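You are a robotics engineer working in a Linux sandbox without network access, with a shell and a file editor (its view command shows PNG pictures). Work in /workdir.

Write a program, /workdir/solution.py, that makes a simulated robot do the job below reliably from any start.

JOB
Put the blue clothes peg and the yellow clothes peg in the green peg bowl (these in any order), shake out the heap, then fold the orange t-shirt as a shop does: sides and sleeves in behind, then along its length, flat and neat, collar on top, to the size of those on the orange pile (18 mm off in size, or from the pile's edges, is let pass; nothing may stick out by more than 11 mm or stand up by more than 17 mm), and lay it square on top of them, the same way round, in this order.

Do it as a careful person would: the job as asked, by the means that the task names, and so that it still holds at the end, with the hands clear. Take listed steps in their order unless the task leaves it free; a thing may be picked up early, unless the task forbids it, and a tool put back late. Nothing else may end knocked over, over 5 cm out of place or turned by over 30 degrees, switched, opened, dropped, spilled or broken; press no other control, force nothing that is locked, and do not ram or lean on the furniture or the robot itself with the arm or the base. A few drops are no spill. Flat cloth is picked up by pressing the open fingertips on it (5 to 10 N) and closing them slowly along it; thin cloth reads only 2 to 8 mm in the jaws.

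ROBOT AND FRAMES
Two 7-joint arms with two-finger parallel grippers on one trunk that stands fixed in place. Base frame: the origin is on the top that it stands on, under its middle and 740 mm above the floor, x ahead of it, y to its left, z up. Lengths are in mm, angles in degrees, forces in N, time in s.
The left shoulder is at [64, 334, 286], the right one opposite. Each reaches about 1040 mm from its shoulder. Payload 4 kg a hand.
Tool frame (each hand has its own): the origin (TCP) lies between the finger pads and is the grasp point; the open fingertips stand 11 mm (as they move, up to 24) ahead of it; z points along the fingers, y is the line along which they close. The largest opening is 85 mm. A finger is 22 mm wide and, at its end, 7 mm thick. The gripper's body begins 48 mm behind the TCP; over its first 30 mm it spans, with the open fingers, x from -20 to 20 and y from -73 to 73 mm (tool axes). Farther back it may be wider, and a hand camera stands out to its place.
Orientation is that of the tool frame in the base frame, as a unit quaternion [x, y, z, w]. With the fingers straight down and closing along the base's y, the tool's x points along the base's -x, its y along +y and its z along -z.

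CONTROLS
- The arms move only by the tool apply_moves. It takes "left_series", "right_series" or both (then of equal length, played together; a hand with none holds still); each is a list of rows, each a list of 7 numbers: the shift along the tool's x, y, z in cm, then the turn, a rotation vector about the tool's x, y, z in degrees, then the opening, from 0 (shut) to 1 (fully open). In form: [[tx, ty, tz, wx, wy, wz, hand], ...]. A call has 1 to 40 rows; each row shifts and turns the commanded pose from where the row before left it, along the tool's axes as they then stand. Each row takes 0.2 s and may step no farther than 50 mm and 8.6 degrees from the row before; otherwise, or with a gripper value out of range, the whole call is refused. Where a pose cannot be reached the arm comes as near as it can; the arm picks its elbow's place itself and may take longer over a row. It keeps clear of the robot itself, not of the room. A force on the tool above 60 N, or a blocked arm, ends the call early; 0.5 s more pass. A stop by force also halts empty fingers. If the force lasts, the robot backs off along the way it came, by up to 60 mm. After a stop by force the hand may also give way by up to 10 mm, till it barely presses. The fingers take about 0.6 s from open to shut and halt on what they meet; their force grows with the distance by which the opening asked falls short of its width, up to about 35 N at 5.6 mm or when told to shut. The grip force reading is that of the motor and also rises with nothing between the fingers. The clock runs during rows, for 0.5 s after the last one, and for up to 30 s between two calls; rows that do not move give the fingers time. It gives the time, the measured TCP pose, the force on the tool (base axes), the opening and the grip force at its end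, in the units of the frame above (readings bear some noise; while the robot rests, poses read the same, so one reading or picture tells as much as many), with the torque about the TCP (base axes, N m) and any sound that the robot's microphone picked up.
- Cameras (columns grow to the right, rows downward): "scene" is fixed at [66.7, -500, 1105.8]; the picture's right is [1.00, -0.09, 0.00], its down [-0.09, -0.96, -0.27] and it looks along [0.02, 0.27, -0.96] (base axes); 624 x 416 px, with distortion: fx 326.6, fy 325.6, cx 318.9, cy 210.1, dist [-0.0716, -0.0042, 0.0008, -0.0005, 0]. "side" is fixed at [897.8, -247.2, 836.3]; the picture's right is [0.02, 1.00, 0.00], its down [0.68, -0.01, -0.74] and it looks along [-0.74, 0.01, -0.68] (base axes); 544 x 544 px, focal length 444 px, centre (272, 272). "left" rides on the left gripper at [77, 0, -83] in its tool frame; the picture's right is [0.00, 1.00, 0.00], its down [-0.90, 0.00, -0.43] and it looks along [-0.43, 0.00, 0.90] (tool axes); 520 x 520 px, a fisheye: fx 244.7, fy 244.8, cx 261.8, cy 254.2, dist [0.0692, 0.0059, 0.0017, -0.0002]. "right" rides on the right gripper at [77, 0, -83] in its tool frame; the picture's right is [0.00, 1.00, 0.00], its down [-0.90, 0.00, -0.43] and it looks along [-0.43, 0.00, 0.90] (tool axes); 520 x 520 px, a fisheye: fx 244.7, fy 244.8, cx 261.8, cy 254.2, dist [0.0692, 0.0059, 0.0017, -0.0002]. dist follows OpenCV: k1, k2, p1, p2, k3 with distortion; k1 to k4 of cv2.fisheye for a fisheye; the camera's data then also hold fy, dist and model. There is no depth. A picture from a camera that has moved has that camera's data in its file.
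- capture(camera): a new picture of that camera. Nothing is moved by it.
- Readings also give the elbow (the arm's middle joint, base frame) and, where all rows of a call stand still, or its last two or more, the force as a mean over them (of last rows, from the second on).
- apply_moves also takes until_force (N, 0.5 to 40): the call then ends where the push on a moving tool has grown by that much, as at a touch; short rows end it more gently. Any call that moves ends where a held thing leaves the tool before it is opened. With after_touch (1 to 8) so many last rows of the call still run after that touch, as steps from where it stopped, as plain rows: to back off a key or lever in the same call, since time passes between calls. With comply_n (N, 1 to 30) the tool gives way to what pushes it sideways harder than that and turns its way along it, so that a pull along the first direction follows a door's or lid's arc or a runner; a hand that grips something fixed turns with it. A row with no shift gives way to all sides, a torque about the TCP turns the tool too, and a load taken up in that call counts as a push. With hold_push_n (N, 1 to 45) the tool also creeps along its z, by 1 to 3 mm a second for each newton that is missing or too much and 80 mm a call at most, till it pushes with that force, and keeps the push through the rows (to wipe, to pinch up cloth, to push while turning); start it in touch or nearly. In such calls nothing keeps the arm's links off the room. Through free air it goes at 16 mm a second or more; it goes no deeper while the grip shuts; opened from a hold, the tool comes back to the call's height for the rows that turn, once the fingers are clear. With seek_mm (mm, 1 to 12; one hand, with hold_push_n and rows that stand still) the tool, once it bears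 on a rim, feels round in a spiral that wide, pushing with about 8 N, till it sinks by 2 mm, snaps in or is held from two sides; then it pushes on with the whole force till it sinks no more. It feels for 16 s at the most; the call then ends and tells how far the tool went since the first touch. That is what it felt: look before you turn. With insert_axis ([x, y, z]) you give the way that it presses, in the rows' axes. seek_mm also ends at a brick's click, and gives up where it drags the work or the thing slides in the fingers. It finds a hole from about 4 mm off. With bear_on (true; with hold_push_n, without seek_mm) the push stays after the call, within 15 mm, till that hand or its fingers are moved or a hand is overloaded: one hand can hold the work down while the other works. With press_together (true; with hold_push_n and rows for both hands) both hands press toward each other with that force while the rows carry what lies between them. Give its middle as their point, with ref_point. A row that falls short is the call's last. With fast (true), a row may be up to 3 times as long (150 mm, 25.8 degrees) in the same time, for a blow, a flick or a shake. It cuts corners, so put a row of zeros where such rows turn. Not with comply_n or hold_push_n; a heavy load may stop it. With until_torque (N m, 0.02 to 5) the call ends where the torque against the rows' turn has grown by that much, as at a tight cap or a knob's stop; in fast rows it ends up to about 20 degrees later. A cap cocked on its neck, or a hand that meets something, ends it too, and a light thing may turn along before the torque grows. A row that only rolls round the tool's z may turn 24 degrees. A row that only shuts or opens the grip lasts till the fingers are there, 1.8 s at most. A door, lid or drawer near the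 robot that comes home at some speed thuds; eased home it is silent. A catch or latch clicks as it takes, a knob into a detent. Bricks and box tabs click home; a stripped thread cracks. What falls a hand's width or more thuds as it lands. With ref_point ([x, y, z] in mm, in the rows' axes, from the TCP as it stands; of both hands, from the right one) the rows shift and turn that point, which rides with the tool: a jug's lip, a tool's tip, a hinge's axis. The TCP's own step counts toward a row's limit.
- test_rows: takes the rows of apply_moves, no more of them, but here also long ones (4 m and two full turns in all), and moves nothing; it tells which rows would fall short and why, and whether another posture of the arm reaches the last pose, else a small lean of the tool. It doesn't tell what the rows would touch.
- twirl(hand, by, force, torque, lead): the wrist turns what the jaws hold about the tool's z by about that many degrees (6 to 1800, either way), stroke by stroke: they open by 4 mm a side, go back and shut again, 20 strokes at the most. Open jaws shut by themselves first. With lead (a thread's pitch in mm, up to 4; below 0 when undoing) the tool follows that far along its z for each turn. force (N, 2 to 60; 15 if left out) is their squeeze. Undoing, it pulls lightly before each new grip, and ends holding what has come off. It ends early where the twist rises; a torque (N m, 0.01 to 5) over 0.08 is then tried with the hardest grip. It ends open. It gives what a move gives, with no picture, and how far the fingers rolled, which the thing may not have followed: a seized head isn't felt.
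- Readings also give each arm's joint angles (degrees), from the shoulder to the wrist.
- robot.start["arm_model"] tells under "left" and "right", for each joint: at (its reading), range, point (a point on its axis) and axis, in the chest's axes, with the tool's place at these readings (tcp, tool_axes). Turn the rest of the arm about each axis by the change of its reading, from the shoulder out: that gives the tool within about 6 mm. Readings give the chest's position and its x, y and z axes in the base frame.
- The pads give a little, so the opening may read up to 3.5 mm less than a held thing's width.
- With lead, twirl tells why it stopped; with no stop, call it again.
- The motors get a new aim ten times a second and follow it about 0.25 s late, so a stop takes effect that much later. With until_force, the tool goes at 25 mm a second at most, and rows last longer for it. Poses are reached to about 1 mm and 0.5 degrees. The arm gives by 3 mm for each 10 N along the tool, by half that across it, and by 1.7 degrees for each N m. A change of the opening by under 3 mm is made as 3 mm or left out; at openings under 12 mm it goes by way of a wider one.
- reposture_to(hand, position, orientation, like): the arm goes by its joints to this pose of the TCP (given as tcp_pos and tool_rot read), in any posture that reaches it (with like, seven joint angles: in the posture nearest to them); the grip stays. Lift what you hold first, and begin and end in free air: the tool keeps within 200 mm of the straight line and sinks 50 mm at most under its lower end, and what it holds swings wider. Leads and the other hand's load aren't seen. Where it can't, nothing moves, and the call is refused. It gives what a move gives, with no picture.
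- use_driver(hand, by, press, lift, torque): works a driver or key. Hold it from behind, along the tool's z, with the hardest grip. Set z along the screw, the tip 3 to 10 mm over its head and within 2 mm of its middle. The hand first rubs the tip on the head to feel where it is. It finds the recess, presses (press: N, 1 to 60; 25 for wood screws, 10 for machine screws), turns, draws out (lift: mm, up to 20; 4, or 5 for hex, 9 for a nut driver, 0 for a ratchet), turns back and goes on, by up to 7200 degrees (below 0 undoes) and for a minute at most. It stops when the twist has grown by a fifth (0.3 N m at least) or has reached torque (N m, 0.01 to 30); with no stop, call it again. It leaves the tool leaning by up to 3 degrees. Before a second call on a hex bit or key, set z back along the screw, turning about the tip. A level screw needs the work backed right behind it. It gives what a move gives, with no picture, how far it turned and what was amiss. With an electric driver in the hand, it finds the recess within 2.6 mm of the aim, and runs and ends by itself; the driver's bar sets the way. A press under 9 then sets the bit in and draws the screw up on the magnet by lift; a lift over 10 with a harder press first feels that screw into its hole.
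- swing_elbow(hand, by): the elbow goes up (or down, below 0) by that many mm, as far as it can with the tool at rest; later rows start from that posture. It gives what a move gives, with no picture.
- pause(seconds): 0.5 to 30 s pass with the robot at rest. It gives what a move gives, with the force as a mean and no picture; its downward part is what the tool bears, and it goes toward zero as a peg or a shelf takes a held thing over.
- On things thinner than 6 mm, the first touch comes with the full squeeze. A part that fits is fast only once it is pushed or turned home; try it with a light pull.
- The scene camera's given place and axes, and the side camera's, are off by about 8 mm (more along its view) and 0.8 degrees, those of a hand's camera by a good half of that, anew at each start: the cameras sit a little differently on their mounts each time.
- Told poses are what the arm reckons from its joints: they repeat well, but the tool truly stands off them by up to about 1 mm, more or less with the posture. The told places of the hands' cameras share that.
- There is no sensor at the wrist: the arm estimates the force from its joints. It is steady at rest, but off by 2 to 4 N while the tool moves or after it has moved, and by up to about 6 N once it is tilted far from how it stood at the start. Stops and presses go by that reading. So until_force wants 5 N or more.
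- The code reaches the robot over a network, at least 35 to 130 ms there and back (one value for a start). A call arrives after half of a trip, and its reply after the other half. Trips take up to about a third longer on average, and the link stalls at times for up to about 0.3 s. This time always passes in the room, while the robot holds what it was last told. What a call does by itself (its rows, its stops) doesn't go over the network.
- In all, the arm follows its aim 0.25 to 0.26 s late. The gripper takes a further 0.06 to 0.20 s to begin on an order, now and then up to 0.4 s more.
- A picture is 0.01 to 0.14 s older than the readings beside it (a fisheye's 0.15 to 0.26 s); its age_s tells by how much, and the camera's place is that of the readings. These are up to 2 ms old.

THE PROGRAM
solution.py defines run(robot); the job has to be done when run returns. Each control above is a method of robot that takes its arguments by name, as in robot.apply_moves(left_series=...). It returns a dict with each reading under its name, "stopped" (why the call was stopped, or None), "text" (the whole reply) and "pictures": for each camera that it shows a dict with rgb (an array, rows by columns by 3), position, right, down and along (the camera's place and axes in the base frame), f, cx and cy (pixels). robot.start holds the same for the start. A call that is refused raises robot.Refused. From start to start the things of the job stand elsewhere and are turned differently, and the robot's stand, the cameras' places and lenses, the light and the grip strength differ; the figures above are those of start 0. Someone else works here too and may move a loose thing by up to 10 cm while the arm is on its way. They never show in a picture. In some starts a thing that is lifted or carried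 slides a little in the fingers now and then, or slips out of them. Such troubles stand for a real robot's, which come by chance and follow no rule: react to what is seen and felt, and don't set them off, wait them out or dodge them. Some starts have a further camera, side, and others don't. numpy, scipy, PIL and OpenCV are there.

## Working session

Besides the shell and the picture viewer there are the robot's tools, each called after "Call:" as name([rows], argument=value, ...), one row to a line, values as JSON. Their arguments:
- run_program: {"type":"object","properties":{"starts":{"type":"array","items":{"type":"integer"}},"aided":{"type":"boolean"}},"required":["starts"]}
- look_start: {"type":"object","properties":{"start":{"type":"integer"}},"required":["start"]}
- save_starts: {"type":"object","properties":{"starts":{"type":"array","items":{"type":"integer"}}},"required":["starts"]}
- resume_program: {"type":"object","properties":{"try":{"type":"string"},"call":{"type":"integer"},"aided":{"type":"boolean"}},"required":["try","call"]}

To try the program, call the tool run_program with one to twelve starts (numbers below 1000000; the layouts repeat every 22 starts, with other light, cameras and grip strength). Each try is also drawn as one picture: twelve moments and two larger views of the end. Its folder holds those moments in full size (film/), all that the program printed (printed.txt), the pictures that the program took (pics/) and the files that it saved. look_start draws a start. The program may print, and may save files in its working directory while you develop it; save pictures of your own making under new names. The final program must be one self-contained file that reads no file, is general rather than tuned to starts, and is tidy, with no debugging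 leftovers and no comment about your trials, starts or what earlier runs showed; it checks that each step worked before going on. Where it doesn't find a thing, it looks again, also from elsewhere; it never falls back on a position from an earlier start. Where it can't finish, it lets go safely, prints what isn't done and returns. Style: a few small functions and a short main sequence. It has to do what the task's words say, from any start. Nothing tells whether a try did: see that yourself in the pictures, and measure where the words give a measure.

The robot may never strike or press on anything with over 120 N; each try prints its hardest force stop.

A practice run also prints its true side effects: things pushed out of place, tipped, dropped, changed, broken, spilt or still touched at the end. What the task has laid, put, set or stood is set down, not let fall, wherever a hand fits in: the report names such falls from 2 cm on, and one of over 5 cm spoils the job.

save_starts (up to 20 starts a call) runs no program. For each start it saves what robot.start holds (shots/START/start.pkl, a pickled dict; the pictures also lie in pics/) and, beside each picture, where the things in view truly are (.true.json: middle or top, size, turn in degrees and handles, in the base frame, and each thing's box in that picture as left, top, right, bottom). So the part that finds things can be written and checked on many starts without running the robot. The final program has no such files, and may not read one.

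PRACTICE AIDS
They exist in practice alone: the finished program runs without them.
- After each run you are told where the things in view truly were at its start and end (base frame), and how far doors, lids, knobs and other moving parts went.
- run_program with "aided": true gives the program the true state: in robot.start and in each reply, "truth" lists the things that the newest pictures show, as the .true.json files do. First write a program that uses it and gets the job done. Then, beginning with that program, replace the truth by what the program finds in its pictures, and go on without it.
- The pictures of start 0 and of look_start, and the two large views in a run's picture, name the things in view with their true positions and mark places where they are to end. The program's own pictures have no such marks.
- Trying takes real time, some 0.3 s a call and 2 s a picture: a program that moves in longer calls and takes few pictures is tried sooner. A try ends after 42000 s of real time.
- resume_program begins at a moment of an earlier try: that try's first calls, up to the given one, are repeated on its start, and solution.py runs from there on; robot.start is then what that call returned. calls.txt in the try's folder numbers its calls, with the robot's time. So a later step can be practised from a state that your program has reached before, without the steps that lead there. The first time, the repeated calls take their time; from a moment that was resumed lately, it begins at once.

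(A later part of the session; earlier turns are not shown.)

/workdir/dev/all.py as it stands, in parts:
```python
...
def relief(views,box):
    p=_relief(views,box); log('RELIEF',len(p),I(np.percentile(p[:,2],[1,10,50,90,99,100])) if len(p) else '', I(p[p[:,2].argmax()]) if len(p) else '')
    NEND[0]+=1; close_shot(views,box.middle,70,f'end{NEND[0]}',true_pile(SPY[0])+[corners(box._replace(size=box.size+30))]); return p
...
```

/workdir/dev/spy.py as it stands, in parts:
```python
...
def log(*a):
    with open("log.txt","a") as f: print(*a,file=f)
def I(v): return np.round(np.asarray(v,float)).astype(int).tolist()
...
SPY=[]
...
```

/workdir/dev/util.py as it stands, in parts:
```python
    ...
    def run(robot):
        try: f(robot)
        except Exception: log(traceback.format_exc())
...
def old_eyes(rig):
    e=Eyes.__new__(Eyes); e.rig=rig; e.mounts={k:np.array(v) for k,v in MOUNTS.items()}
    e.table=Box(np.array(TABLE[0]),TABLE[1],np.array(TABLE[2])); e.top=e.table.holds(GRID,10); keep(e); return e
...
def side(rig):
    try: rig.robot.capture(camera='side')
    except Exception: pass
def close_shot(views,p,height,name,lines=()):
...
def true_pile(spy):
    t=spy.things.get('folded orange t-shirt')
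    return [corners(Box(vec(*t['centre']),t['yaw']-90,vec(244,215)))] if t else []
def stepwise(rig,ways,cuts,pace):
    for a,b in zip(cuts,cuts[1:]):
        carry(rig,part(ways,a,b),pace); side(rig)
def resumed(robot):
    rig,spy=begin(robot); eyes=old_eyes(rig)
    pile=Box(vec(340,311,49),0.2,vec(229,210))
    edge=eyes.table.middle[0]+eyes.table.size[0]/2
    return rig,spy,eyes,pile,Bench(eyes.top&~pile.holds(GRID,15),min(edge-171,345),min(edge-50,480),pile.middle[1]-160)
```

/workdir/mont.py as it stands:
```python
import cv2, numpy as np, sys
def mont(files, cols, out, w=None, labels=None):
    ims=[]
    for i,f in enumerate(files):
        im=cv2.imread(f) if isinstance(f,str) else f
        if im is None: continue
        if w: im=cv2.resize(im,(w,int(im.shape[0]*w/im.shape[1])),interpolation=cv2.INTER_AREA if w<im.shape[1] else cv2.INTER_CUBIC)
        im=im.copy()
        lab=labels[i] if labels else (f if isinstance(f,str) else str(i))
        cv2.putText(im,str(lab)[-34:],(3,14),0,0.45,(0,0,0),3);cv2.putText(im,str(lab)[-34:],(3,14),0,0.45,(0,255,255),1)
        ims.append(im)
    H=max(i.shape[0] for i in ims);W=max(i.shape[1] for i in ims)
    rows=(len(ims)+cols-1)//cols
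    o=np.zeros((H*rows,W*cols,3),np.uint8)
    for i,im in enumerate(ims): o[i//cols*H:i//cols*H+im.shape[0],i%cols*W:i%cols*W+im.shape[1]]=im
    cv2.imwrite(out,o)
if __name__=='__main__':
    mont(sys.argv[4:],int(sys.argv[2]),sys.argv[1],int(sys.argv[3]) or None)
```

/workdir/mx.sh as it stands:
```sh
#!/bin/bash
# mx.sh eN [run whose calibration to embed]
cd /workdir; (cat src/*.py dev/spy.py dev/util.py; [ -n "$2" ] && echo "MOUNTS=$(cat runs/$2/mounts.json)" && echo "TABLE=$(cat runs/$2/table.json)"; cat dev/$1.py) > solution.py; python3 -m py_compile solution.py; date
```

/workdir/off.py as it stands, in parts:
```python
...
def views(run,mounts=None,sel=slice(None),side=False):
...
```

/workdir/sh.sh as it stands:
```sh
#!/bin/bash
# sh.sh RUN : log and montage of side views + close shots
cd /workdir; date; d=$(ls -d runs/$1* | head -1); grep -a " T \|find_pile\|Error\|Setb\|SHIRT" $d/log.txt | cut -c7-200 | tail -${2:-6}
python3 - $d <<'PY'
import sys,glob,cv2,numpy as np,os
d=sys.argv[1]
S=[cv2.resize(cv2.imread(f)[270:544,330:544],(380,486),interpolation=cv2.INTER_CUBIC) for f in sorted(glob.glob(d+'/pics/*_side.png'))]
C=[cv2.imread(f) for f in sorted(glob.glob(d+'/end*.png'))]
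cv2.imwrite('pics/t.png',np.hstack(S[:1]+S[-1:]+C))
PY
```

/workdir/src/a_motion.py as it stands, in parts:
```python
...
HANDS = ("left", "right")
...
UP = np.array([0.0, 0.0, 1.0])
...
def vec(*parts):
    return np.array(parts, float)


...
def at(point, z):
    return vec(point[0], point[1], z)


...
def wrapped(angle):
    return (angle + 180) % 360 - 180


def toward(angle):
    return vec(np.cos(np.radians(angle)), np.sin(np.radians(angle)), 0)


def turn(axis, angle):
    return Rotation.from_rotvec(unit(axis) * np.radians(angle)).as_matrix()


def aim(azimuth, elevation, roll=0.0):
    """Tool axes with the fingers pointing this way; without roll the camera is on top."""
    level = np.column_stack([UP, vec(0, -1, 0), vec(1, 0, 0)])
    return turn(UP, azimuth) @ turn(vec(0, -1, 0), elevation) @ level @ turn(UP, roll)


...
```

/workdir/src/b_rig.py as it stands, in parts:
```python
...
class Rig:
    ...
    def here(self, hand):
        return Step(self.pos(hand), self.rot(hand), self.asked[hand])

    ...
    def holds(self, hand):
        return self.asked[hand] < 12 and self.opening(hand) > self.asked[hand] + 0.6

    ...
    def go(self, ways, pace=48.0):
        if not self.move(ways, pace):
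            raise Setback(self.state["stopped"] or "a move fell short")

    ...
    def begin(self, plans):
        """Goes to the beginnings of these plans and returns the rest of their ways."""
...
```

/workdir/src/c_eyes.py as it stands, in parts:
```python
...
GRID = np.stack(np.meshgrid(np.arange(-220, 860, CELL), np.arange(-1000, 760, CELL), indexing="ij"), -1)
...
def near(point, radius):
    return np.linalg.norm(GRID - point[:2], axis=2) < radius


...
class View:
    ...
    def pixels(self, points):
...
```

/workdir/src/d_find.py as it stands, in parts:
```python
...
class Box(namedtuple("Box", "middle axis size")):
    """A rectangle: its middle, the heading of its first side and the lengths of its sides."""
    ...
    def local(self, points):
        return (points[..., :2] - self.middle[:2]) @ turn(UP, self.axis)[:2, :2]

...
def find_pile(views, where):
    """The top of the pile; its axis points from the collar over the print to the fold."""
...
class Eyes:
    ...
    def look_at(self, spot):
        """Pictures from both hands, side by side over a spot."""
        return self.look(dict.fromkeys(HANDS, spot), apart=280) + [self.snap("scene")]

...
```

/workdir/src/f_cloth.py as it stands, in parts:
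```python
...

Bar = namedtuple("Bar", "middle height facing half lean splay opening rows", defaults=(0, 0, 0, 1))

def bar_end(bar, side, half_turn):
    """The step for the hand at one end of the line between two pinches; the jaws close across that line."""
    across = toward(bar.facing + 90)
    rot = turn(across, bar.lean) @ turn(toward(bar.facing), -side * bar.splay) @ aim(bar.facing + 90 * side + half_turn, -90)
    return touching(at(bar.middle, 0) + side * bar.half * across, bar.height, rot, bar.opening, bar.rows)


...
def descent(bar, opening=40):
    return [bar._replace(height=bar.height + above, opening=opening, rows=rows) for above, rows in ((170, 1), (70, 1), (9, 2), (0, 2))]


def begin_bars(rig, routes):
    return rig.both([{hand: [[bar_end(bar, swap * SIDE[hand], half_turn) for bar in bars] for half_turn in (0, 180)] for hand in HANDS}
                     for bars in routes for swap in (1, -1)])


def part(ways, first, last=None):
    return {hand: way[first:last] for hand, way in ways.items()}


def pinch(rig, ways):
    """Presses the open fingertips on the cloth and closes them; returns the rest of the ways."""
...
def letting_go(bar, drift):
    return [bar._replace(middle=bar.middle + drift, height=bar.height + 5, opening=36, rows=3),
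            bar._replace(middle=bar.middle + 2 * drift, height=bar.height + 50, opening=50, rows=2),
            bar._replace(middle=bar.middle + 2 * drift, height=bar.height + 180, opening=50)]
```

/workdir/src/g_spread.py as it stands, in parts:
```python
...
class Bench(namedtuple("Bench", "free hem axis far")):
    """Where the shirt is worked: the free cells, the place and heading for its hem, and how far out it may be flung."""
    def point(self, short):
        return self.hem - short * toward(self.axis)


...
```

```bash
cd /workdir && ls runs/052_start17/pics | head -4; ls runs/052_start16/pics | head -4; grep -a -B3 "STEP lay" runs/052_start17/log.txt | cut -c1-60; python3 - <<'E'
p='dev/util.py'; s=open(p).read()
s=s[:s.index('def resumed')]+'''def resumed(robot):
    rig,spy=begin(robot); eyes=old_eyes(rig); b=BENCH
    pile=Box(vec(*b[3]),b[4],vec(*b[5]))
    return rig,spy,eyes,pile,Bench(eyes.top&~pile.holds(GRID,15),vec(*b[0]),b[1],b[2])
def metrics(tag=''):
    T=SPY[0].things; t=T['orange t-shirt']; p=T['folded orange t-shirt']; b=Box(vec(*p['centre']),p['yaw']-90,None)
    c=b.local(np.array(t['corners'])); c=c[np.argsort(c[:,0])]; lo=c[:2][np.argsort(c[:2,1])]; hi=c[2:][np.argsort(c[2:,1])]
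    log('METRIC',tag,'fold',I(hi),'w',I(np.ptp(hi[:,1])),'loose',I(lo),'w',I(np.ptp(lo[:,1])),'hem',I(b.local(np.array(t['own_corners'][:2]))),'neck',I(b.local(np.array(t['neck']))),'top',t['top_z'])
'''
open(p,'w').write(s)
s=open('mx.sh').read().replace('table.json)";','table.json)" && echo "BENCH=$(cat runs/$2/bench.json)";'); open('mx.sh','w').write(s)
E
cat > dev/lay.py <<'E'

def trial(robot,strip,pile,along,half,splay,stages,opening=50,after=None,drift=8):
    rig,spy,eyes,_,bench=resumed(robot)
    grip = Bar(strip.point(along, 0), 0, strip.axis + 180, half, 0, splay)
    facing = grip.facing + wrapped(pile.axis - grip.facing)
    def over(along, height, lean, splay, half):
        return Bar(pile.point(along, 0), pile.middle[2] + height, facing, half, lean, splay)
    s,h=stages[0][3:5]
    route = [grip._replace(height=90), grip._replace(height=260, splay=s, half=h),
             Bar(grip.middle + vec(30, -20, 0), 290, (grip.facing + facing) / 2, h, 0, s),
             Bar(grip.middle + vec(30, 0, 0), 310, facing, h, 20, s)]+[over(*a) for a in stages]
    ways = pinch(rig, begin_bars(rig, [descent(grip, opening) + route + letting_go(route[-1], drift * toward(facing))]))
    stepwise(rig,ways,[0,5,7,4+len(stages)],44)
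    rig.go(part(ways, -3))
    def see(name):
        V=eyes.look_at(pile.middle); side(rig); st=find_pile(V,near(pile.middle,250)) or pile
        p=relief(V,st._replace(middle=at(st.middle,49),size=st.size-30)); log('RELIEF',I(np.percentile(p[:,2],[1,10,50,90,99])),I(pile.local(p[p[:,2].argmax()])))
        close_shot(V[1:2],pile.middle,70,name,true_pile(spy)); metrics()
    see('end1')
    if after: after(rig,pile); see('end2')
S17=Box(vec(340,-51,0),-92,vec(490,202)),Box(vec(373,312,49),4.1,vec(230,210))
E
cat > ly.sh <<'E'
#!/bin/bash
# ly.sh "python body"
cd /workdir; (cat dev/lay.py; echo "$2"; echo "@guarded"; echo "def run(robot): trial(robot,$1)") > dev/cur.py; ./mx.sh cur ${3:-052_start17}
E
chmod +x ly.sh; sed -i 's/" T \\|find_pile/"METRIC\\|RELIEF\\|find_pile/' sh.sh
./ly.sh "*S17,10,55,18,[(-112,255,30,32,55),(-112,222,30,32,55),(39,87,22,32,55),(86,40,20,32,55),(104,20,20,18,57)]"
```

```text
000_left.json
000_left.png
000_right.json
000_right.png
000_left.json
000_left.png
000_right.json
000_right.png
205 [380|2973] captu right 
206 [380|2974] captu scene 
   > find_pile [373, 312, 49] ax4.1 [230, 210]
STEP lay_on_pile
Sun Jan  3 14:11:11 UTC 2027
```

Call:
resume_program(try="052_start17", call=206, aided=true)

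```text
start 17: the program ran to its end; ended at 417 s after 21 calls; force stops 0; side effects: pile board was pushed out of place; picture: runs/053_start17/film.png
truly, at the start (base frame, mm): blue clothes peg middle [397.0, 112.0, 20.0], turned 83.0 degrees; green peg bowl middle [287.0, 91.0, 32.0], turned 6.0 degrees; yellow clothes peg middle [457.0, 117.0, 20.0], turned 107.0 degrees; orange t-shirt middle [71.0, -594.0, 35.0], its own corners (two of the hem, then the upper outer ends) [[143.0, -629.0, 2.0], [65.0, -618.0, 2.0], [93.0, -496.0, 1.0], [100.0, -684.0, 3.0]], the middle of its top edge [4.0, -512.0, 2.0], 18% lying open; folded orange t-shirt middle [378.0, -83.0, 43.0], turned 96.0 degrees; folded orange t-shirt middle [373.0, -89.0, 22.0], turned 93.0 degrees; shirt board middle [367.0, -16.0, 6.0], turned 95.0 degrees
truly, at the end (base frame, mm): blue clothes peg middle [268.0, 487.0, 28.0], turned 91.0 degrees; green peg bowl middle [281.0, 487.0, 32.0], turned 5.0 degrees; yellow clothes peg middle [289.0, 487.0, 26.0], turned 91.0 degrees; orange t-shirt middle [383.0, 313.0, 70.0], its own corners (two of the hem, then the upper outer ends) [[308.0, 246.0, 69.0], [271.0, 347.0, 57.0], [336.0, 279.0, 85.0], [347.0, 304.0, 70.0]], the middle of its top edge [274.0, 310.0, 55.0], 26% lying open; folded orange t-shirt middle [372.0, 312.0, 43.0], turned 95.0 degrees; folded orange t-shirt middle [366.0, 305.0, 22.0], turned 92.0 degrees; shirt board middle [362.0, 379.0, 6.0], turned 93.0 degrees
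```

```bash
cd /workdir && cat > sh.sh <<'E'
#!/bin/bash
cd /workdir; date; for r in $@; do d=$(ls -d runs/$r* | head -1); echo $d; grep -a "METRIC\|RELIEF\|find_pile\|Error\|Setb" $d/log.txt | cut -c1-200; done
python3 - $@ <<'PY'
import sys,glob,cv2,numpy as np,os
R=[]
for r in sys.argv[1:]:
    d=glob.glob(f'runs/{r}*')[0]
    S=[cv2.resize(cv2.imread(f)[240:544,330:544],(256,364),interpolation=cv2.INTER_CUBIC) for f in sorted(glob.glob(d+'/pics/*_side.png'))]
    C=[cv2.resize(cv2.imread(f),(364,364),interpolation=cv2.INTER_AREA) for f in sorted(glob.glob(d+'/end*.png'))]
    R.append(np.hstack((S[-4:] if len(sys.argv)<3 else [])+C))
cv2.imwrite('pics/t.png',np.hstack(R))
PY
E
./sh.sh 053
```

```text
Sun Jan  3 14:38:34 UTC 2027
runs/053_start17
   > find_pile [379, 314, 81] ax3.9 [225, 208]
RELIEF [68, 74, 85, 97, 111] [-55, 80]
METRIC  fold [[110, -94], [113, 96]] w 190 loose [[-99, -91], [-97, 108]] w 199 hem [[-70, -60], [-98, 44]] neck [-98, 7] top 98.0
```

View /workdir/pics/t.png

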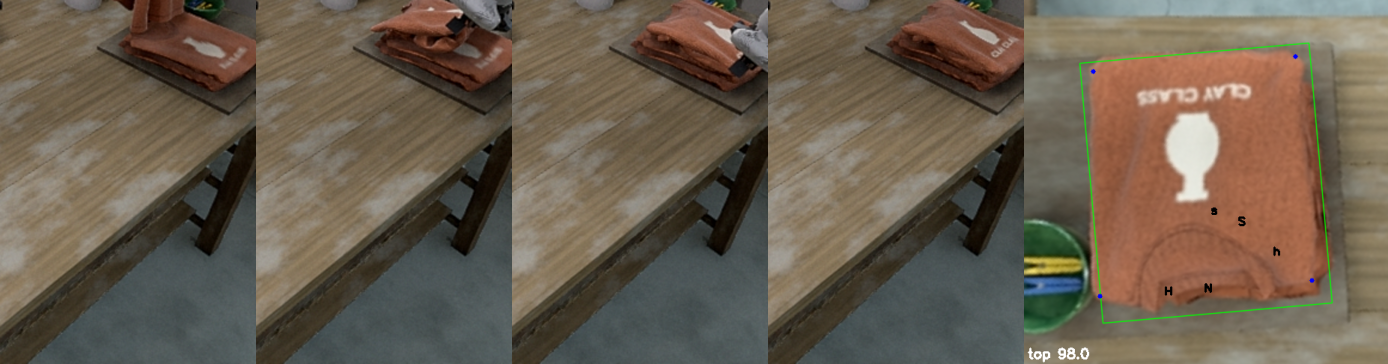

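```bash
cd /workdir && python3 - <<'E'
import glob,cv2,numpy as np
S=[cv2.resize(cv2.imread(f)[170:360,380:544],None,fx=2.8,fy=2.8,interpolation=cv2.INTER_CUBIC) for f in sorted(glob.glob('runs/053_start17/pics/*_side.png'))]
cv2.imwrite('pics/t.png',np.hstack(S[-4:]))
E
sed -i 's/\[240:544,330:544\],(256,364)/[170:360,380:544],(314,364)/' sh.sh; grep -a "apply\| T " runs/053_start17/log.txt | sed 's/ q\[[^]]*\]//g' | cut -c1-160 | head -24; cat dev/e20.py | head -50
```

```text
      T [[389,188,2],[308,168,9],[370,-194,7],[324,-177,17]] neck [336,-288,2] open 0.53 top 26.0 C[[449,185],[243,180],[238,-275],[427,-283]]
1 [383|3] apply   R[403,-63,190] o50.0 F[2,0,2]
2 [387|6] apply   L[281,-58,191] o50.4 F[0,-2,0]
3 [389|8] apply   L[277,-60,90] o50.4 F[0,-2,0] R[401,-63,90] o49.6 F[2,0,1]
4 [390|11] apply   L[278,-58,29] o50.4 F[1,-1,0] R[402,-63,30] o50.0 F[1,0,2]
      T [[389,188,2],[308,168,9],[370,-193,7],[324,-177,17]] neck [336,-288,2] open 0.53 top 26.0 C[[449,185],[243,180],[238,-275],[427,-283]]
5 [391|19] apply   L[278,-58,27] o50.8 F[1,-1,4] R[402,-64,27] o50.0 F[2,0,4]
      T [[389,188,2],[308,168,9],[370,-193,7],[324,-177,17]] neck [336,-288,2] open 0.53 top 26.0 C[[449,185],[244,180],[238,-275],[427,-283]]
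6 [391|26] apply   L[278,-58,26] o51.2 F[1,-1,7] R[402,-63,27] o50.0 F[1,-1,9]
7 [393|49] apply   L[278,-59,29] o6.4 F[-1,0,10] R[403,-63,30] o6.8 F[2,-1,13]
      T [[391,167,2],[306,146,10],[373,-174,8],[326,-160,17]] neck [341,-269,2] open 0.48 top 31.0 C[[431,-262],[450,164],[246,160],[243,-258]]
8 [401|155] apply   L[265,372,319] o6.0 F[0,-2,0] R[276,236,319] o6.0 F[2,0,2]
      T [[262,249,55],[260,333,78],[243,281,152],[283,301,158]] neck [233,296,89] open 0.09 top 320.0 C[[292,223],[270,392],[192,382],[207,218]]
10 [404|199] apply   L[413,385,156] o6.0 F[0,-2,-1] R[424,248,155] o6.0 F[2,0,2]
      T [[270,247,58],[257,341,55],[292,274,83],[320,297,73]] neck [242,311,33] open 0.21 top 159.0 C[[430,228],[410,407],[224,409],[240,212]]
12 [405|225] apply   L[480,384,91] o6.0 F[0,-3,1] R[488,251,90] o6.0 F[1,0,5]
      T [[309,246,71],[271,346,59],[337,278,85],[347,304,70]] neck [275,309,55] open 0.25 top 98.0 C[[481,219],[478,411],[271,415],[282,213]]
14 [408|245] apply   L[495,384,267] o50.4 F[1,-1,-1] R[500,254,266] o50.0 F[1,1,3]
      T [[308,246,69],[271,347,57],[336,279,85],[347,304,70]] neck [274,310,55] open 0.26 top 98.0 C[[490,228],[476,417],[266,411],[281,213]]
15 [412|247] apply   R[333,106,399] o50.0 F[1,1,0]
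16 [415|250] apply   L[301,424,399] o50.4 F[1,-1,0]
def fold_length(rig, strip):
    ahead=toward(strip.axis+180)
    grip=Bar(strip.point(0,0),0,strip.axis+180,70,0,12)
    route=[grip._replace(middle=grip.middle+a*ahead,height=z) for a,z in ((-50,80),(-170,135),(-60,105),(100,60),(200,35),(225,25))]
    ways=pinch(rig,begin_bars(rig,[descent(grip,50)+route+letting_go(route[-1],8*ahead)]))
    stepwise(rig,ways,[0,2,3,4,6],40)
    rig.go(part(ways,-3))
def lay2(rig,packet,pile):
    grip=Bar(packet.point(packet.size[0]/2-190,0),0,packet.axis,70,0,12)
    def over(along,height,lean,splay): return Bar(pile.point(along,0),pile.middle[2]+height,pile.axis,grip.half,lean,splay)
    ahead=toward(packet.axis)
    route=[grip._replace(middle=grip.middle+20*ahead,height=90,splay=20),grip._replace(middle=grip.middle+120*ahead,height=240,splay=26),
           Bar(grip.middle+120*ahead+vec(30,0,0),280,(grip.facing+pile.axis)/2,70,0,26),Bar(grip.middle+140*ahead+vec(70,0,0),290,pile.axis,70,0,26),
           over(115,235,0,20),over(112,195,0,20),over(-10,120,5,20),over(-70,50,15,14),over(-82,25,18,12)]
    ways=pinch(rig,begin_bars(rig,[descent(grip._replace(height=6),56)+route+letting_go(route[-1],-6*toward(pile.axis))]))
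    stepwise(rig,ways,[0,1,5,7,9],40)
    rig.go(part(ways,-3))
@guarded
def run(robot):
    rig,spy,eyes,pile,bench=resumed(robot)
    strip=Box(vec(335,-57,0),-90.4,vec(488,212))
    fold_length(rig,strip)
    V=eyes.look_at((335,50)); m=blobs(cloth(V,14)&bench.free,0)[0]; packet=squared(m,90,0); log('PACKET',B(packet)); close_shot(V,packet.middle,14,'packet',[corners(packet)]); side(rig)
    lay2(rig,packet,pile)
    V=eyes.look_at(pile.middle); find_pile(V,near(pile.middle,250)); close_shot(V,pile.middle,68,'end',true_pile(spy)); tell(spy); side(rig)
```

View /workdir/pics/t.png

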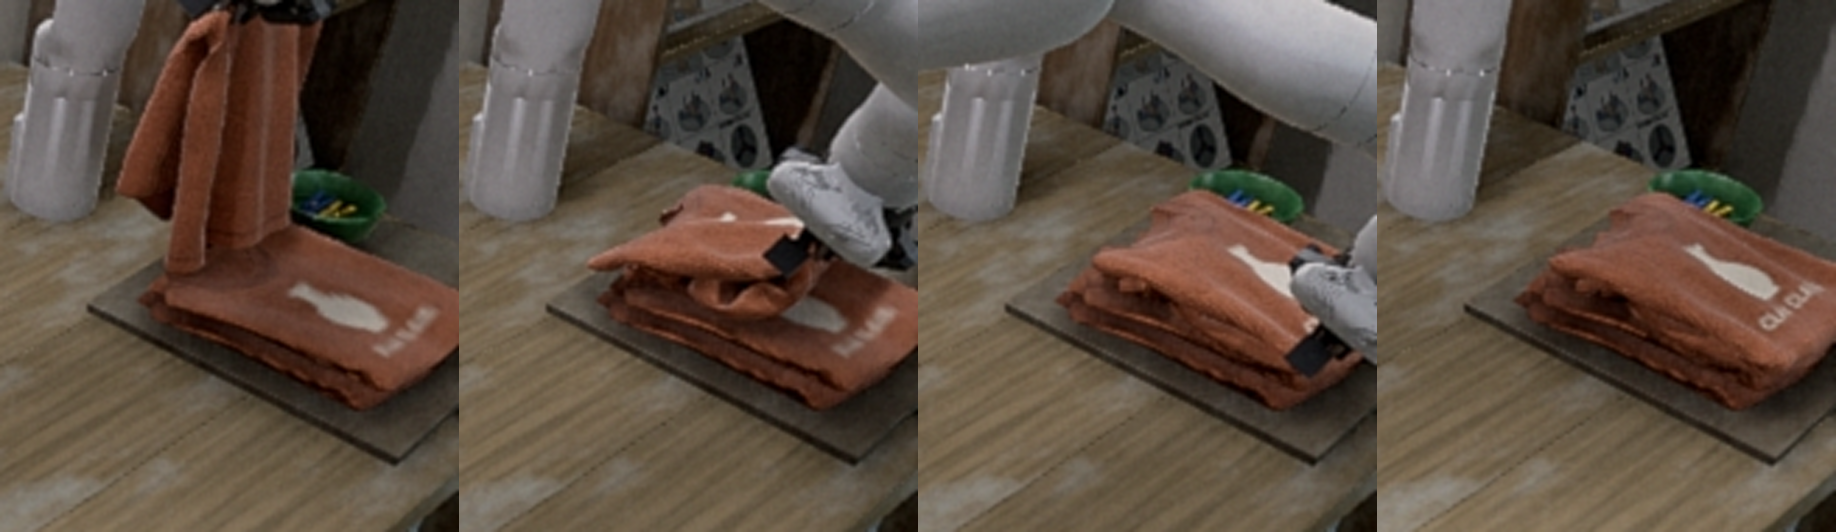

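```bash
cd /workdir && ./ly.sh "*S17,0,55,18,[(-125,245,30,22,55),(-40,222,30,22,55),(29,183,30,22,55),(81,121,25,22,55),(101,60,20,20,55),(104,20,20,18,56)]"
```

```text
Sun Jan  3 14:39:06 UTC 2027
```

Call:
resume_program(try="052_start17", call=206, aided=true)

```text
start 17: the program ran to its end; ended at 419 s after 23 calls; force stops 0; side effects: pile board was pushed out of place; picture: runs/054_start17/film.png
truly, at the start (base frame, mm): blue clothes peg middle [397.0, 112.0, 20.0], turned 83.0 degrees; green peg bowl middle [287.0, 91.0, 32.0], turned 6.0 degrees; yellow clothes peg middle [457.0, 117.0, 20.0], turned 107.0 degrees; orange t-shirt middle [71.0, -594.0, 35.0], its own corners (two of the hem, then the upper outer ends) [[143.0, -629.0, 2.0], [65.0, -618.0, 2.0], [93.0, -496.0, 1.0], [100.0, -684.0, 3.0]], the middle of its top edge [4.0, -512.0, 2.0], 18% lying open; folded orange t-shirt middle [378.0, -83.0, 43.0], turned 96.0 degrees; folded orange t-shirt middle [373.0, -89.0, 22.0], turned 93.0 degrees; shirt board middle [367.0, -16.0, 6.0], turned 95.0 degrees
truly, at the end (base frame, mm): blue clothes peg middle [268.0, 487.0, 28.0], turned 91.0 degrees; green peg bowl middle [281.0, 487.0, 32.0], turned 5.0 degrees; yellow clothes peg middle [289.0, 487.0, 26.0], turned 91.0 degrees; orange t-shirt middle [424.0, 320.0, 64.0], its own corners (two of the hem, then the upper outer ends) [[306.0, 251.0, 58.0], [333.0, 379.0, 59.0], [367.0, 305.0, 61.0], [396.0, 309.0, 61.0]], the middle of its top edge [298.0, 308.0, 55.0], 27% lying open; folded orange t-shirt middle [371.0, 312.0, 43.0], turned 95.0 degrees; folded orange t-shirt middle [366.0, 305.0, 22.0], turned 92.0 degrees; shirt board middle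 [362.0, 379.0, 6.0], turned 93.0 degrees
```

```bash
cd /workdir && ./sh.sh 054
```

```text
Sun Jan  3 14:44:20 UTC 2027
runs/054_start17
   > find_pile [394, 321, 83] ax3.2 [240, 207]
RELIEF [56, 62, 80, 86, 94] [125, -83]
METRIC  fold [[145, -96], [162, 84]] w 180 loose [[-62, -103], [-53, 113]] w 216 hem [[-70, -55], [-32, 70]] neck [-73, 2] top 90.0
```

View /workdir/pics/t.png

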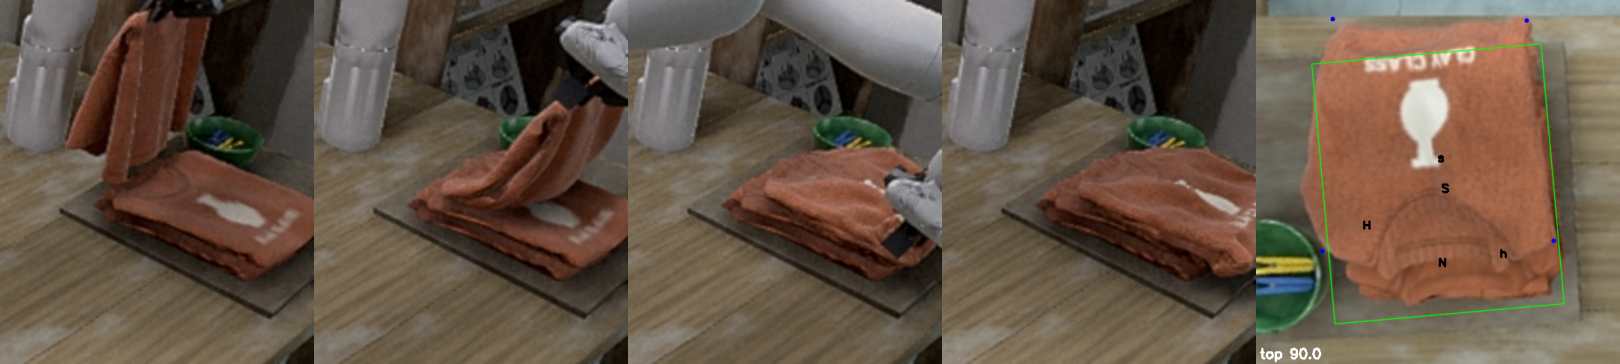

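```bash
cd /workdir && ./ly.sh "*S17,2,78,12,[(-145,245,30,22,76),(-70,222,30,22,76),(-5,160,30,22,76),(42,95,25,22,76),(84,42,20,18,78),(102,20,20,12,80)]"
```

```text
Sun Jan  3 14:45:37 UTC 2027
```

Call:
resume_program(try="052_start17", call=206, aided=true)

```text
start 17: the program ran to its end; ended at 419 s after 22 calls; force stops 0; side effects: pile board was pushed out of place; picture: runs/055_start17/film.png
truly, at the start (base frame, mm): blue clothes peg middle [397.0, 112.0, 20.0], turned 83.0 degrees; green peg bowl middle [287.0, 91.0, 32.0], turned 6.0 degrees; yellow clothes peg middle [457.0, 117.0, 20.0], turned 107.0 degrees; orange t-shirt middle [71.0, -594.0, 35.0], its own corners (two of the hem, then the upper outer ends) [[143.0, -629.0, 2.0], [65.0, -618.0, 2.0], [93.0, -496.0, 1.0], [100.0, -684.0, 3.0]], the middle of its top edge [4.0, -512.0, 2.0], 18% lying open; folded orange t-shirt middle [378.0, -83.0, 43.0], turned 96.0 degrees; folded orange t-shirt middle [373.0, -89.0, 22.0], turned 93.0 degrees; shirt board middle [367.0, -16.0, 6.0], turned 95.0 degrees
truly, at the end (base frame, mm): blue clothes peg middle [268.0, 487.0, 28.0], turned 91.0 degrees; green peg bowl middle [281.0, 487.0, 32.0], turned 5.0 degrees; yellow clothes peg middle [289.0, 487.0, 26.0], turned 91.0 degrees; orange t-shirt middle [387.0, 311.0, 69.0], its own corners (two of the hem, then the upper outer ends) [[282.0, 210.0, 60.0], [302.0, 388.0, 56.0], [326.0, 319.0, 59.0], [359.0, 304.0, 59.0]], the middle of its top edge [263.0, 290.0, 55.0], 29% lying open; folded orange t-shirt middle [371.0, 312.0, 43.0], turned 95.0 degrees; folded orange t-shirt middle [366.0, 305.0, 22.0], turned 92.0 degrees; shirt board middle [362.0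, 379.0, 6.0], turned 93.0 degrees
```

```bash
cd /workdir && ./sh.sh 055
```

```text
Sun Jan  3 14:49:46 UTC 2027
runs/055_start17
   > find_pile [379, 313, 83] ax5.7 [230, 224]
RELIEF [56, 68, 82, 92, 95] [-90, 75]
METRIC  fold [[114, -101], [112, 102]] w 203 loose [[-99, -114], [-93, 108]] w 221 hem [[-98, -94], [-62, 82]] neck [-110, -13] top 94.0
```

View /workdir/pics/t.png

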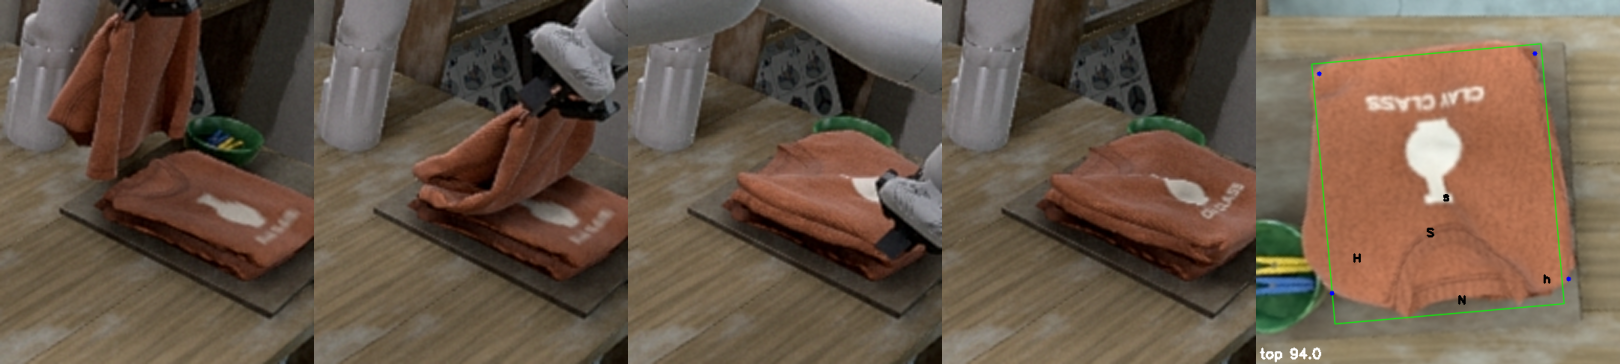

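```bash
cd /workdir && ./ly.sh "*S17,4,52,18,[(-145,245,30,26,52),(-70,222,30,26,52),(-5,160,30,26,52),(42,95,25,22,52),(84,44,20,10,54),(102,20,20,10,55)]"
```

```text
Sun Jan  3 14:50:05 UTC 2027
```

Call:
resume_program(try="052_start17", call=206, aided=true)

```text
start 17: the program ran to its end; ended at 420 s after 21 calls; force stops 0; side effects: pile board was pushed out of place; picture: runs/056_start17/film.png
truly, at the start (base frame, mm): blue clothes peg middle [397.0, 112.0, 20.0], turned 83.0 degrees; green peg bowl middle [287.0, 91.0, 32.0], turned 6.0 degrees; yellow clothes peg middle [457.0, 117.0, 20.0], turned 107.0 degrees; orange t-shirt middle [71.0, -594.0, 35.0], its own corners (two of the hem, then the upper outer ends) [[143.0, -629.0, 2.0], [65.0, -618.0, 2.0], [93.0, -496.0, 1.0], [100.0, -684.0, 3.0]], the middle of its top edge [4.0, -512.0, 2.0], 18% lying open; folded orange t-shirt middle [378.0, -83.0, 43.0], turned 96.0 degrees; folded orange t-shirt middle [373.0, -89.0, 22.0], turned 93.0 degrees; shirt board middle [367.0, -16.0, 6.0], turned 95.0 degrees
truly, at the end (base frame, mm): blue clothes peg middle [268.0, 487.0, 28.0], turned 91.0 degrees; green peg bowl middle [281.0, 487.0, 32.0], turned 5.0 degrees; yellow clothes peg middle [289.0, 487.0, 26.0], turned 91.0 degrees; orange t-shirt middle [377.0, 314.0, 67.0], its own corners (two of the hem, then the upper outer ends) [[263.0, 244.0, 58.0], [274.0, 360.0, 70.0], [319.0, 292.0, 60.0], [333.0, 300.0, 58.0]], the middle of its top edge [257.0, 309.0, 55.0], 29% lying open; folded orange t-shirt middle [371.0, 312.0, 43.0], turned 95.0 degrees; folded orange t-shirt middle [366.0, 305.0, 22.0], turned 92.0 degrees; shirt board middle [362.0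, 379.0, 6.0], turned 93.0 degrees
```

```bash
cd /workdir && ./sh.sh 056; cat hm.py
```

```text
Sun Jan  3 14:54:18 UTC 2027
runs/056_start17
   > find_pile [374, 316, 79] ax2.1 [234, 221]
RELIEF [67, 73, 80, 86, 92] [-31, 95]
METRIC  fold [[107, -98], [122, 96]] w 193 loose [[-105, -99], [-102, 107]] w 207 hem [[-114, -58], [-92, 56]] neck [-114, 7] top 87.0
from off import *
import sys
def hmap(V,p,zs=np.arange(50,106,1.5)):
    g=np.stack(np.meshgrid(np.arange(150,-150,-1.5)+p[0],np.arange(150,-150,-1.5)+p[1],indexing='ij'),-1); C=[]
    G=lambda a,s:cv2.GaussianBlur(a,(0,0),s)
    for z in zs:
        A=[]
        for v in V:
            c,r=v.pixels(np.dstack([g,np.full(g.shape[:2],z)])); a=np.log(cv2.remap(v.rgb,c,r,cv2.INTER_CUBIC).sum(2).clip(1)); a=G(a,.8)-G(a,3); A.append(a/np.sqrt(G(a*a,3)))
        C.append(G(A[0]*A[1],6))
    C=np.array(C); return zs[C.argmax(0)],C.max(0),g
ims=[]
for r in sys.argv[1:]:
    d=os.path.basename(glob.glob(f'runs/{r}*')[0]); V=[v for v in views(d) if v.camera in HANDS]
    V=V[-3:-1] if r=='045' else V[-2:]
    h,c,g=hmap(V,(340,311)); im=cv2.applyColorMap(((h-60)/35*255).clip(0,255).astype(np.uint8),cv2.COLORMAP_JET); im[c<.25]//=4
    im=cv2.resize(im,None,fx=2.3,fy=2.3)
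    for i in range(30,180,20):
        for j in range(40,170,20): cv2.putText(im,f'{h[i,j]:.0f}',(int(j*2.3)-9,int(i*2.3)+4),0,.42,(0,0,0),1)
    ims.append(im); k=(np.abs(g-(345,311))<(105,95)).all(2); print(r,np.percentile(h[k&(c>.25)],[10,50,75,90,98]),np.median(c[k]))
cv2.imwrite('pics/t.png',np.hstack(ims))
```

View /workdir/pics/t.png

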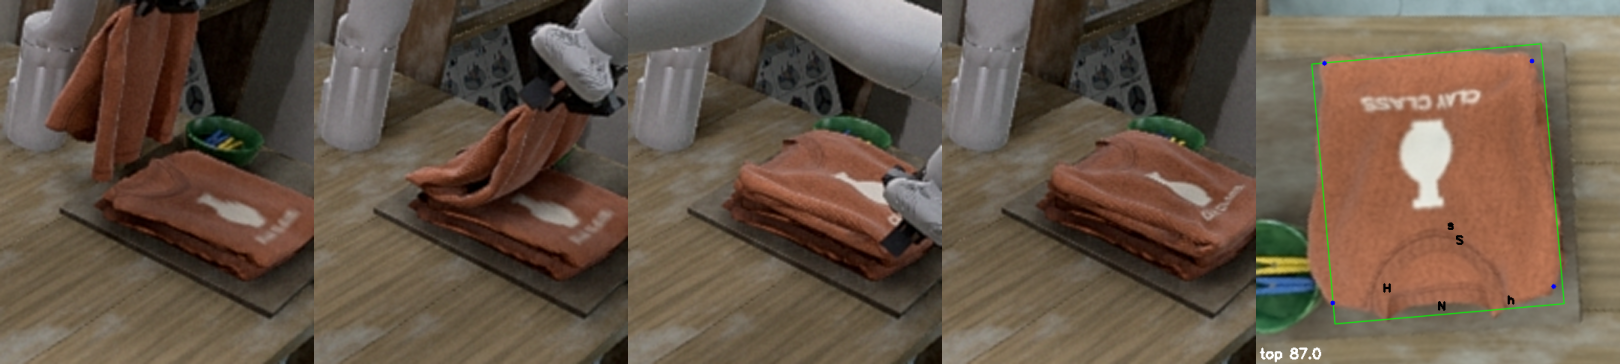

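```bash
cd /workdir && cat > fin.py <<'E'
from off import *
import sys
ims=[]
for r in sys.argv[1:]:
  for d in sorted(glob.glob(f'runs/{r}*')):
    A=views(os.path.basename(d),sel=slice(-6,None)); V=[v for v in A if v.camera in HANDS][-2:]
    T={}
    for v in A:
        for t in v.state.get('truth',[]):
            if not(t['name'].startswith('folded') and t['centre'][2]<30): T[t['name']]=t
    p=T['folded orange t-shirt']; b=Box(at(p['centre'],0),p['yaw']-90,vec(244,215)); t=T['orange t-shirt']
    a,c=np.meshgrid(np.arange(150,-150,-.8),np.arange(140,-140,-.8),indexing='ij'); P=b.point(a[...,None],c[...,None])+76*UP
    L,R=[cv2.remap(v.rgb,*v.pixels(P),cv2.INTER_CUBIC) for v in V]; R=R*L[100:250,165:185].mean((0,1))/R[100:250,165:185].mean((0,1))
    im=np.where((c>0)[...,None],L,R); im=np.ascontiguousarray((im+1.2*(im-cv2.GaussianBlur(im,(0,0),8))).clip(0,255).astype(np.uint8)[...,::-1])
    px=lambda a,c:(int((140-c)/.8),int((150-a)/.8))
    cv2.rectangle(im,px(122,107.5),px(-122,-107.5),(0,255,0),1)
    for q in t['corners']: cv2.circle(im,px(*b.local(vec(*q))),3,(255,0,0),-1)
    for q,l in zip(t['own_corners']+[t['neck']],'hHSsN'): u,w=px(*b.local(vec(*q))); cv2.putText(im,l,(u-5,w+5),0,.5,(0,0,0),2)
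    cv2.putText(im,f"{d[5:]} top {t['top_z']}",(5,15),0,.55,(0,0,0),2); ims.append(im)
while len(ims)>5 and len(ims)%5: ims.append(0*im)
cv2.imwrite('pics/t.png',np.vstack([np.hstack(ims[i:i+5]) for i in range(0,len(ims),5)]))
E
./py fin.py 052_start10 052_start12 052_start16 052_start17 056
```

```text
(no output)
```

View /workdir/pics/t.png

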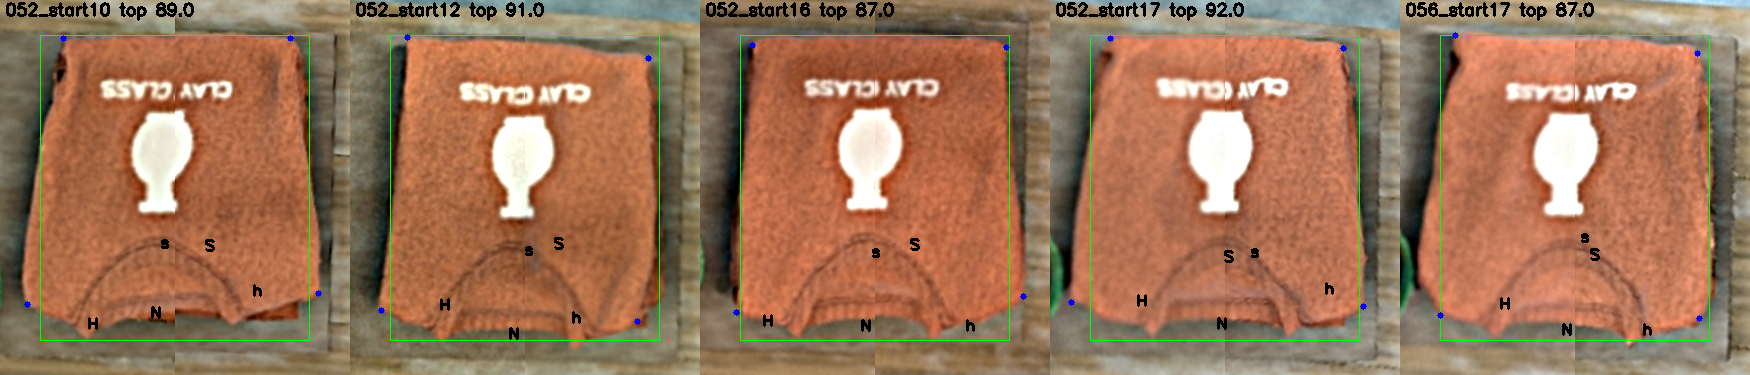

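```bash
cd /workdir && python3 - <<'E'
p='src/f_cloth.py'; s=open(p).read()
s=s.replace('"middle height facing half lean splay opening rows", defaults=(0, 0, 0, 1)','"middle height facing half lean splay toe opening rows", defaults=(0, 0, 0, 0, 1)')
s=s.replace('''    rot = turn(across, bar.lean) @ turn(toward(bar.facing), -side * bar.splay) @ aim(bar.facing + 90 * side + half_turn, -90)
''','''    tilt = turn(UP, side * bar.toe) @ turn(across, bar.lean) @ turn(toward(bar.facing), -side * bar.splay)
    rot = tilt @ aim(bar.facing + 90 * side + half_turn, -90)
''')
open(p,'w').write(s)
p='dev/lay.py'; s=open(p).read()
s=s.replace("def over(along, height, lean, splay, half):","def over(along, height, lean, splay, half, toe=0):").replace("facing, half, lean, splay)\n","facing, half, lean, splay, toe)\n").replace("wrapped(pile.axis - grip.facing)","wrapped(pile.axis + 1.5 - grip.facing)")
s=s.replace("    stepwise(","    for h in HANDS: log('ROT',h,[I(np.degrees(np.arcsin(w.rot[:2,2]))) for w in [rig.here(h)]+ways[h][:-3]])\n    stepwise(")
open(p,'w').write(s)
E
cat > sh.sh <<'E'
#!/bin/bash
cd /workdir; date; d=$(ls -d runs/${@: -1}* | head -1); grep -a "METRIC\|RELIEF\|find_pile\|Error\|Setb" $d/log.txt | cut -c1-200; ./py fin.py $@
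E
./ly.sh "*S17,11,52,18,[(-145,250,30,27,52),(-70,226,30,27,52,3),(-5,160,30,24,52,8),(42,95,25,20,52,12),(84,44,20,12,54,10),(100,20,20,12,55)]"
```

```text
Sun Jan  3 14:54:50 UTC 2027
```

Call:
resume_program(try="052_start17", call=206, aided=true)

```text
start 17: the program ran to its end; ended at 402 s after 9 calls; force stops 0; side effects: pile board was pushed out of place; class tee is still touched; picture: runs/057_start17/film.png
truly, at the start (base frame, mm): blue clothes peg middle [397.0, 112.0, 20.0], turned 83.0 degrees; green peg bowl middle [287.0, 91.0, 32.0], turned 6.0 degrees; yellow clothes peg middle [457.0, 117.0, 20.0], turned 107.0 degrees; orange t-shirt middle [71.0, -594.0, 35.0], its own corners (two of the hem, then the upper outer ends) [[143.0, -629.0, 2.0], [65.0, -618.0, 2.0], [93.0, -496.0, 1.0], [100.0, -684.0, 3.0]], the middle of its top edge [4.0, -512.0, 2.0], 18% lying open; folded orange t-shirt middle [378.0, -83.0, 43.0], turned 96.0 degrees; folded orange t-shirt middle [373.0, -89.0, 22.0], turned 93.0 degrees; shirt board middle [367.0, -16.0, 6.0], turned 95.0 degrees
truly, at the end (base frame, mm): blue clothes peg middle [268.0, 487.0, 28.0], turned 91.0 degrees; green peg bowl middle [281.0, 487.0, 32.0], turned 5.0 degrees; yellow clothes peg middle [289.0, 487.0, 26.0], turned 91.0 degrees; orange t-shirt middle [230.0, 283.0, 193.0], its own corners (two of the hem, then the upper outer ends) [[254.0, 209.0, 49.0], [239.0, 324.0, 71.0], [222.0, 274.0, 132.0], [245.0, 273.0, 148.0]], the middle of its top edge [213.0, 283.0, 85.0], 10% lying open; folded orange t-shirt middle [371.0, 312.0, 43.0], turned 95.0 degrees; folded orange t-shirt middle [366.0, 305.0, 22.0], turned 92.0 degrees; shirt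 board middle [362.0, 379.0, 6.0], turned 93.0 degrees
```

```bash
cd /workdir && grep -a ROT runs/057*/log.txt; ./sh.sh 056 057
```

```text
ROT left [[18, -1], [18, -1], [27, -1], [19, -18], [-15, -29], [-20, -30], [-22, -31], [-20, -30], [-16, -26], [-15, -17], [-18, -14]]
ROT right [[-17, 1], [-18, 1], [-23, 1], [-19, 18], [-20, 25], [-29, 24], [-28, 26], [-26, 25], [-21, 23], [-11, 17], [-20, 28]]
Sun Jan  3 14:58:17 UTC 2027
    raise Setback(self.state["stopped"] or "a move fell short")
<run_path>.Setback: stopped in row 26 (left hand): the arm was blocked (upper arm on something outside); the commanded pose is now the measured oneTraceback (most recent call last):
  File "/workdir/fin.py", line 6, in <module>
    A=views(os.path.basename(d),sel=slice(-6,None)); V=[v for v in A if v.camera in HANDS][-2:]
  File "/workdir/off.py", line 14, in views
    rig=Rig(Fake(n%22)); caps=[json.loads(l) for l in open(d+'/caps.jsonl')]
                                                      ~~~~^^^^^^^^^^^^^^^^^
FileNotFoundError: [Errno 2] No such file or directory: '/workdir/runs/057_start17/caps.jsonl'
```

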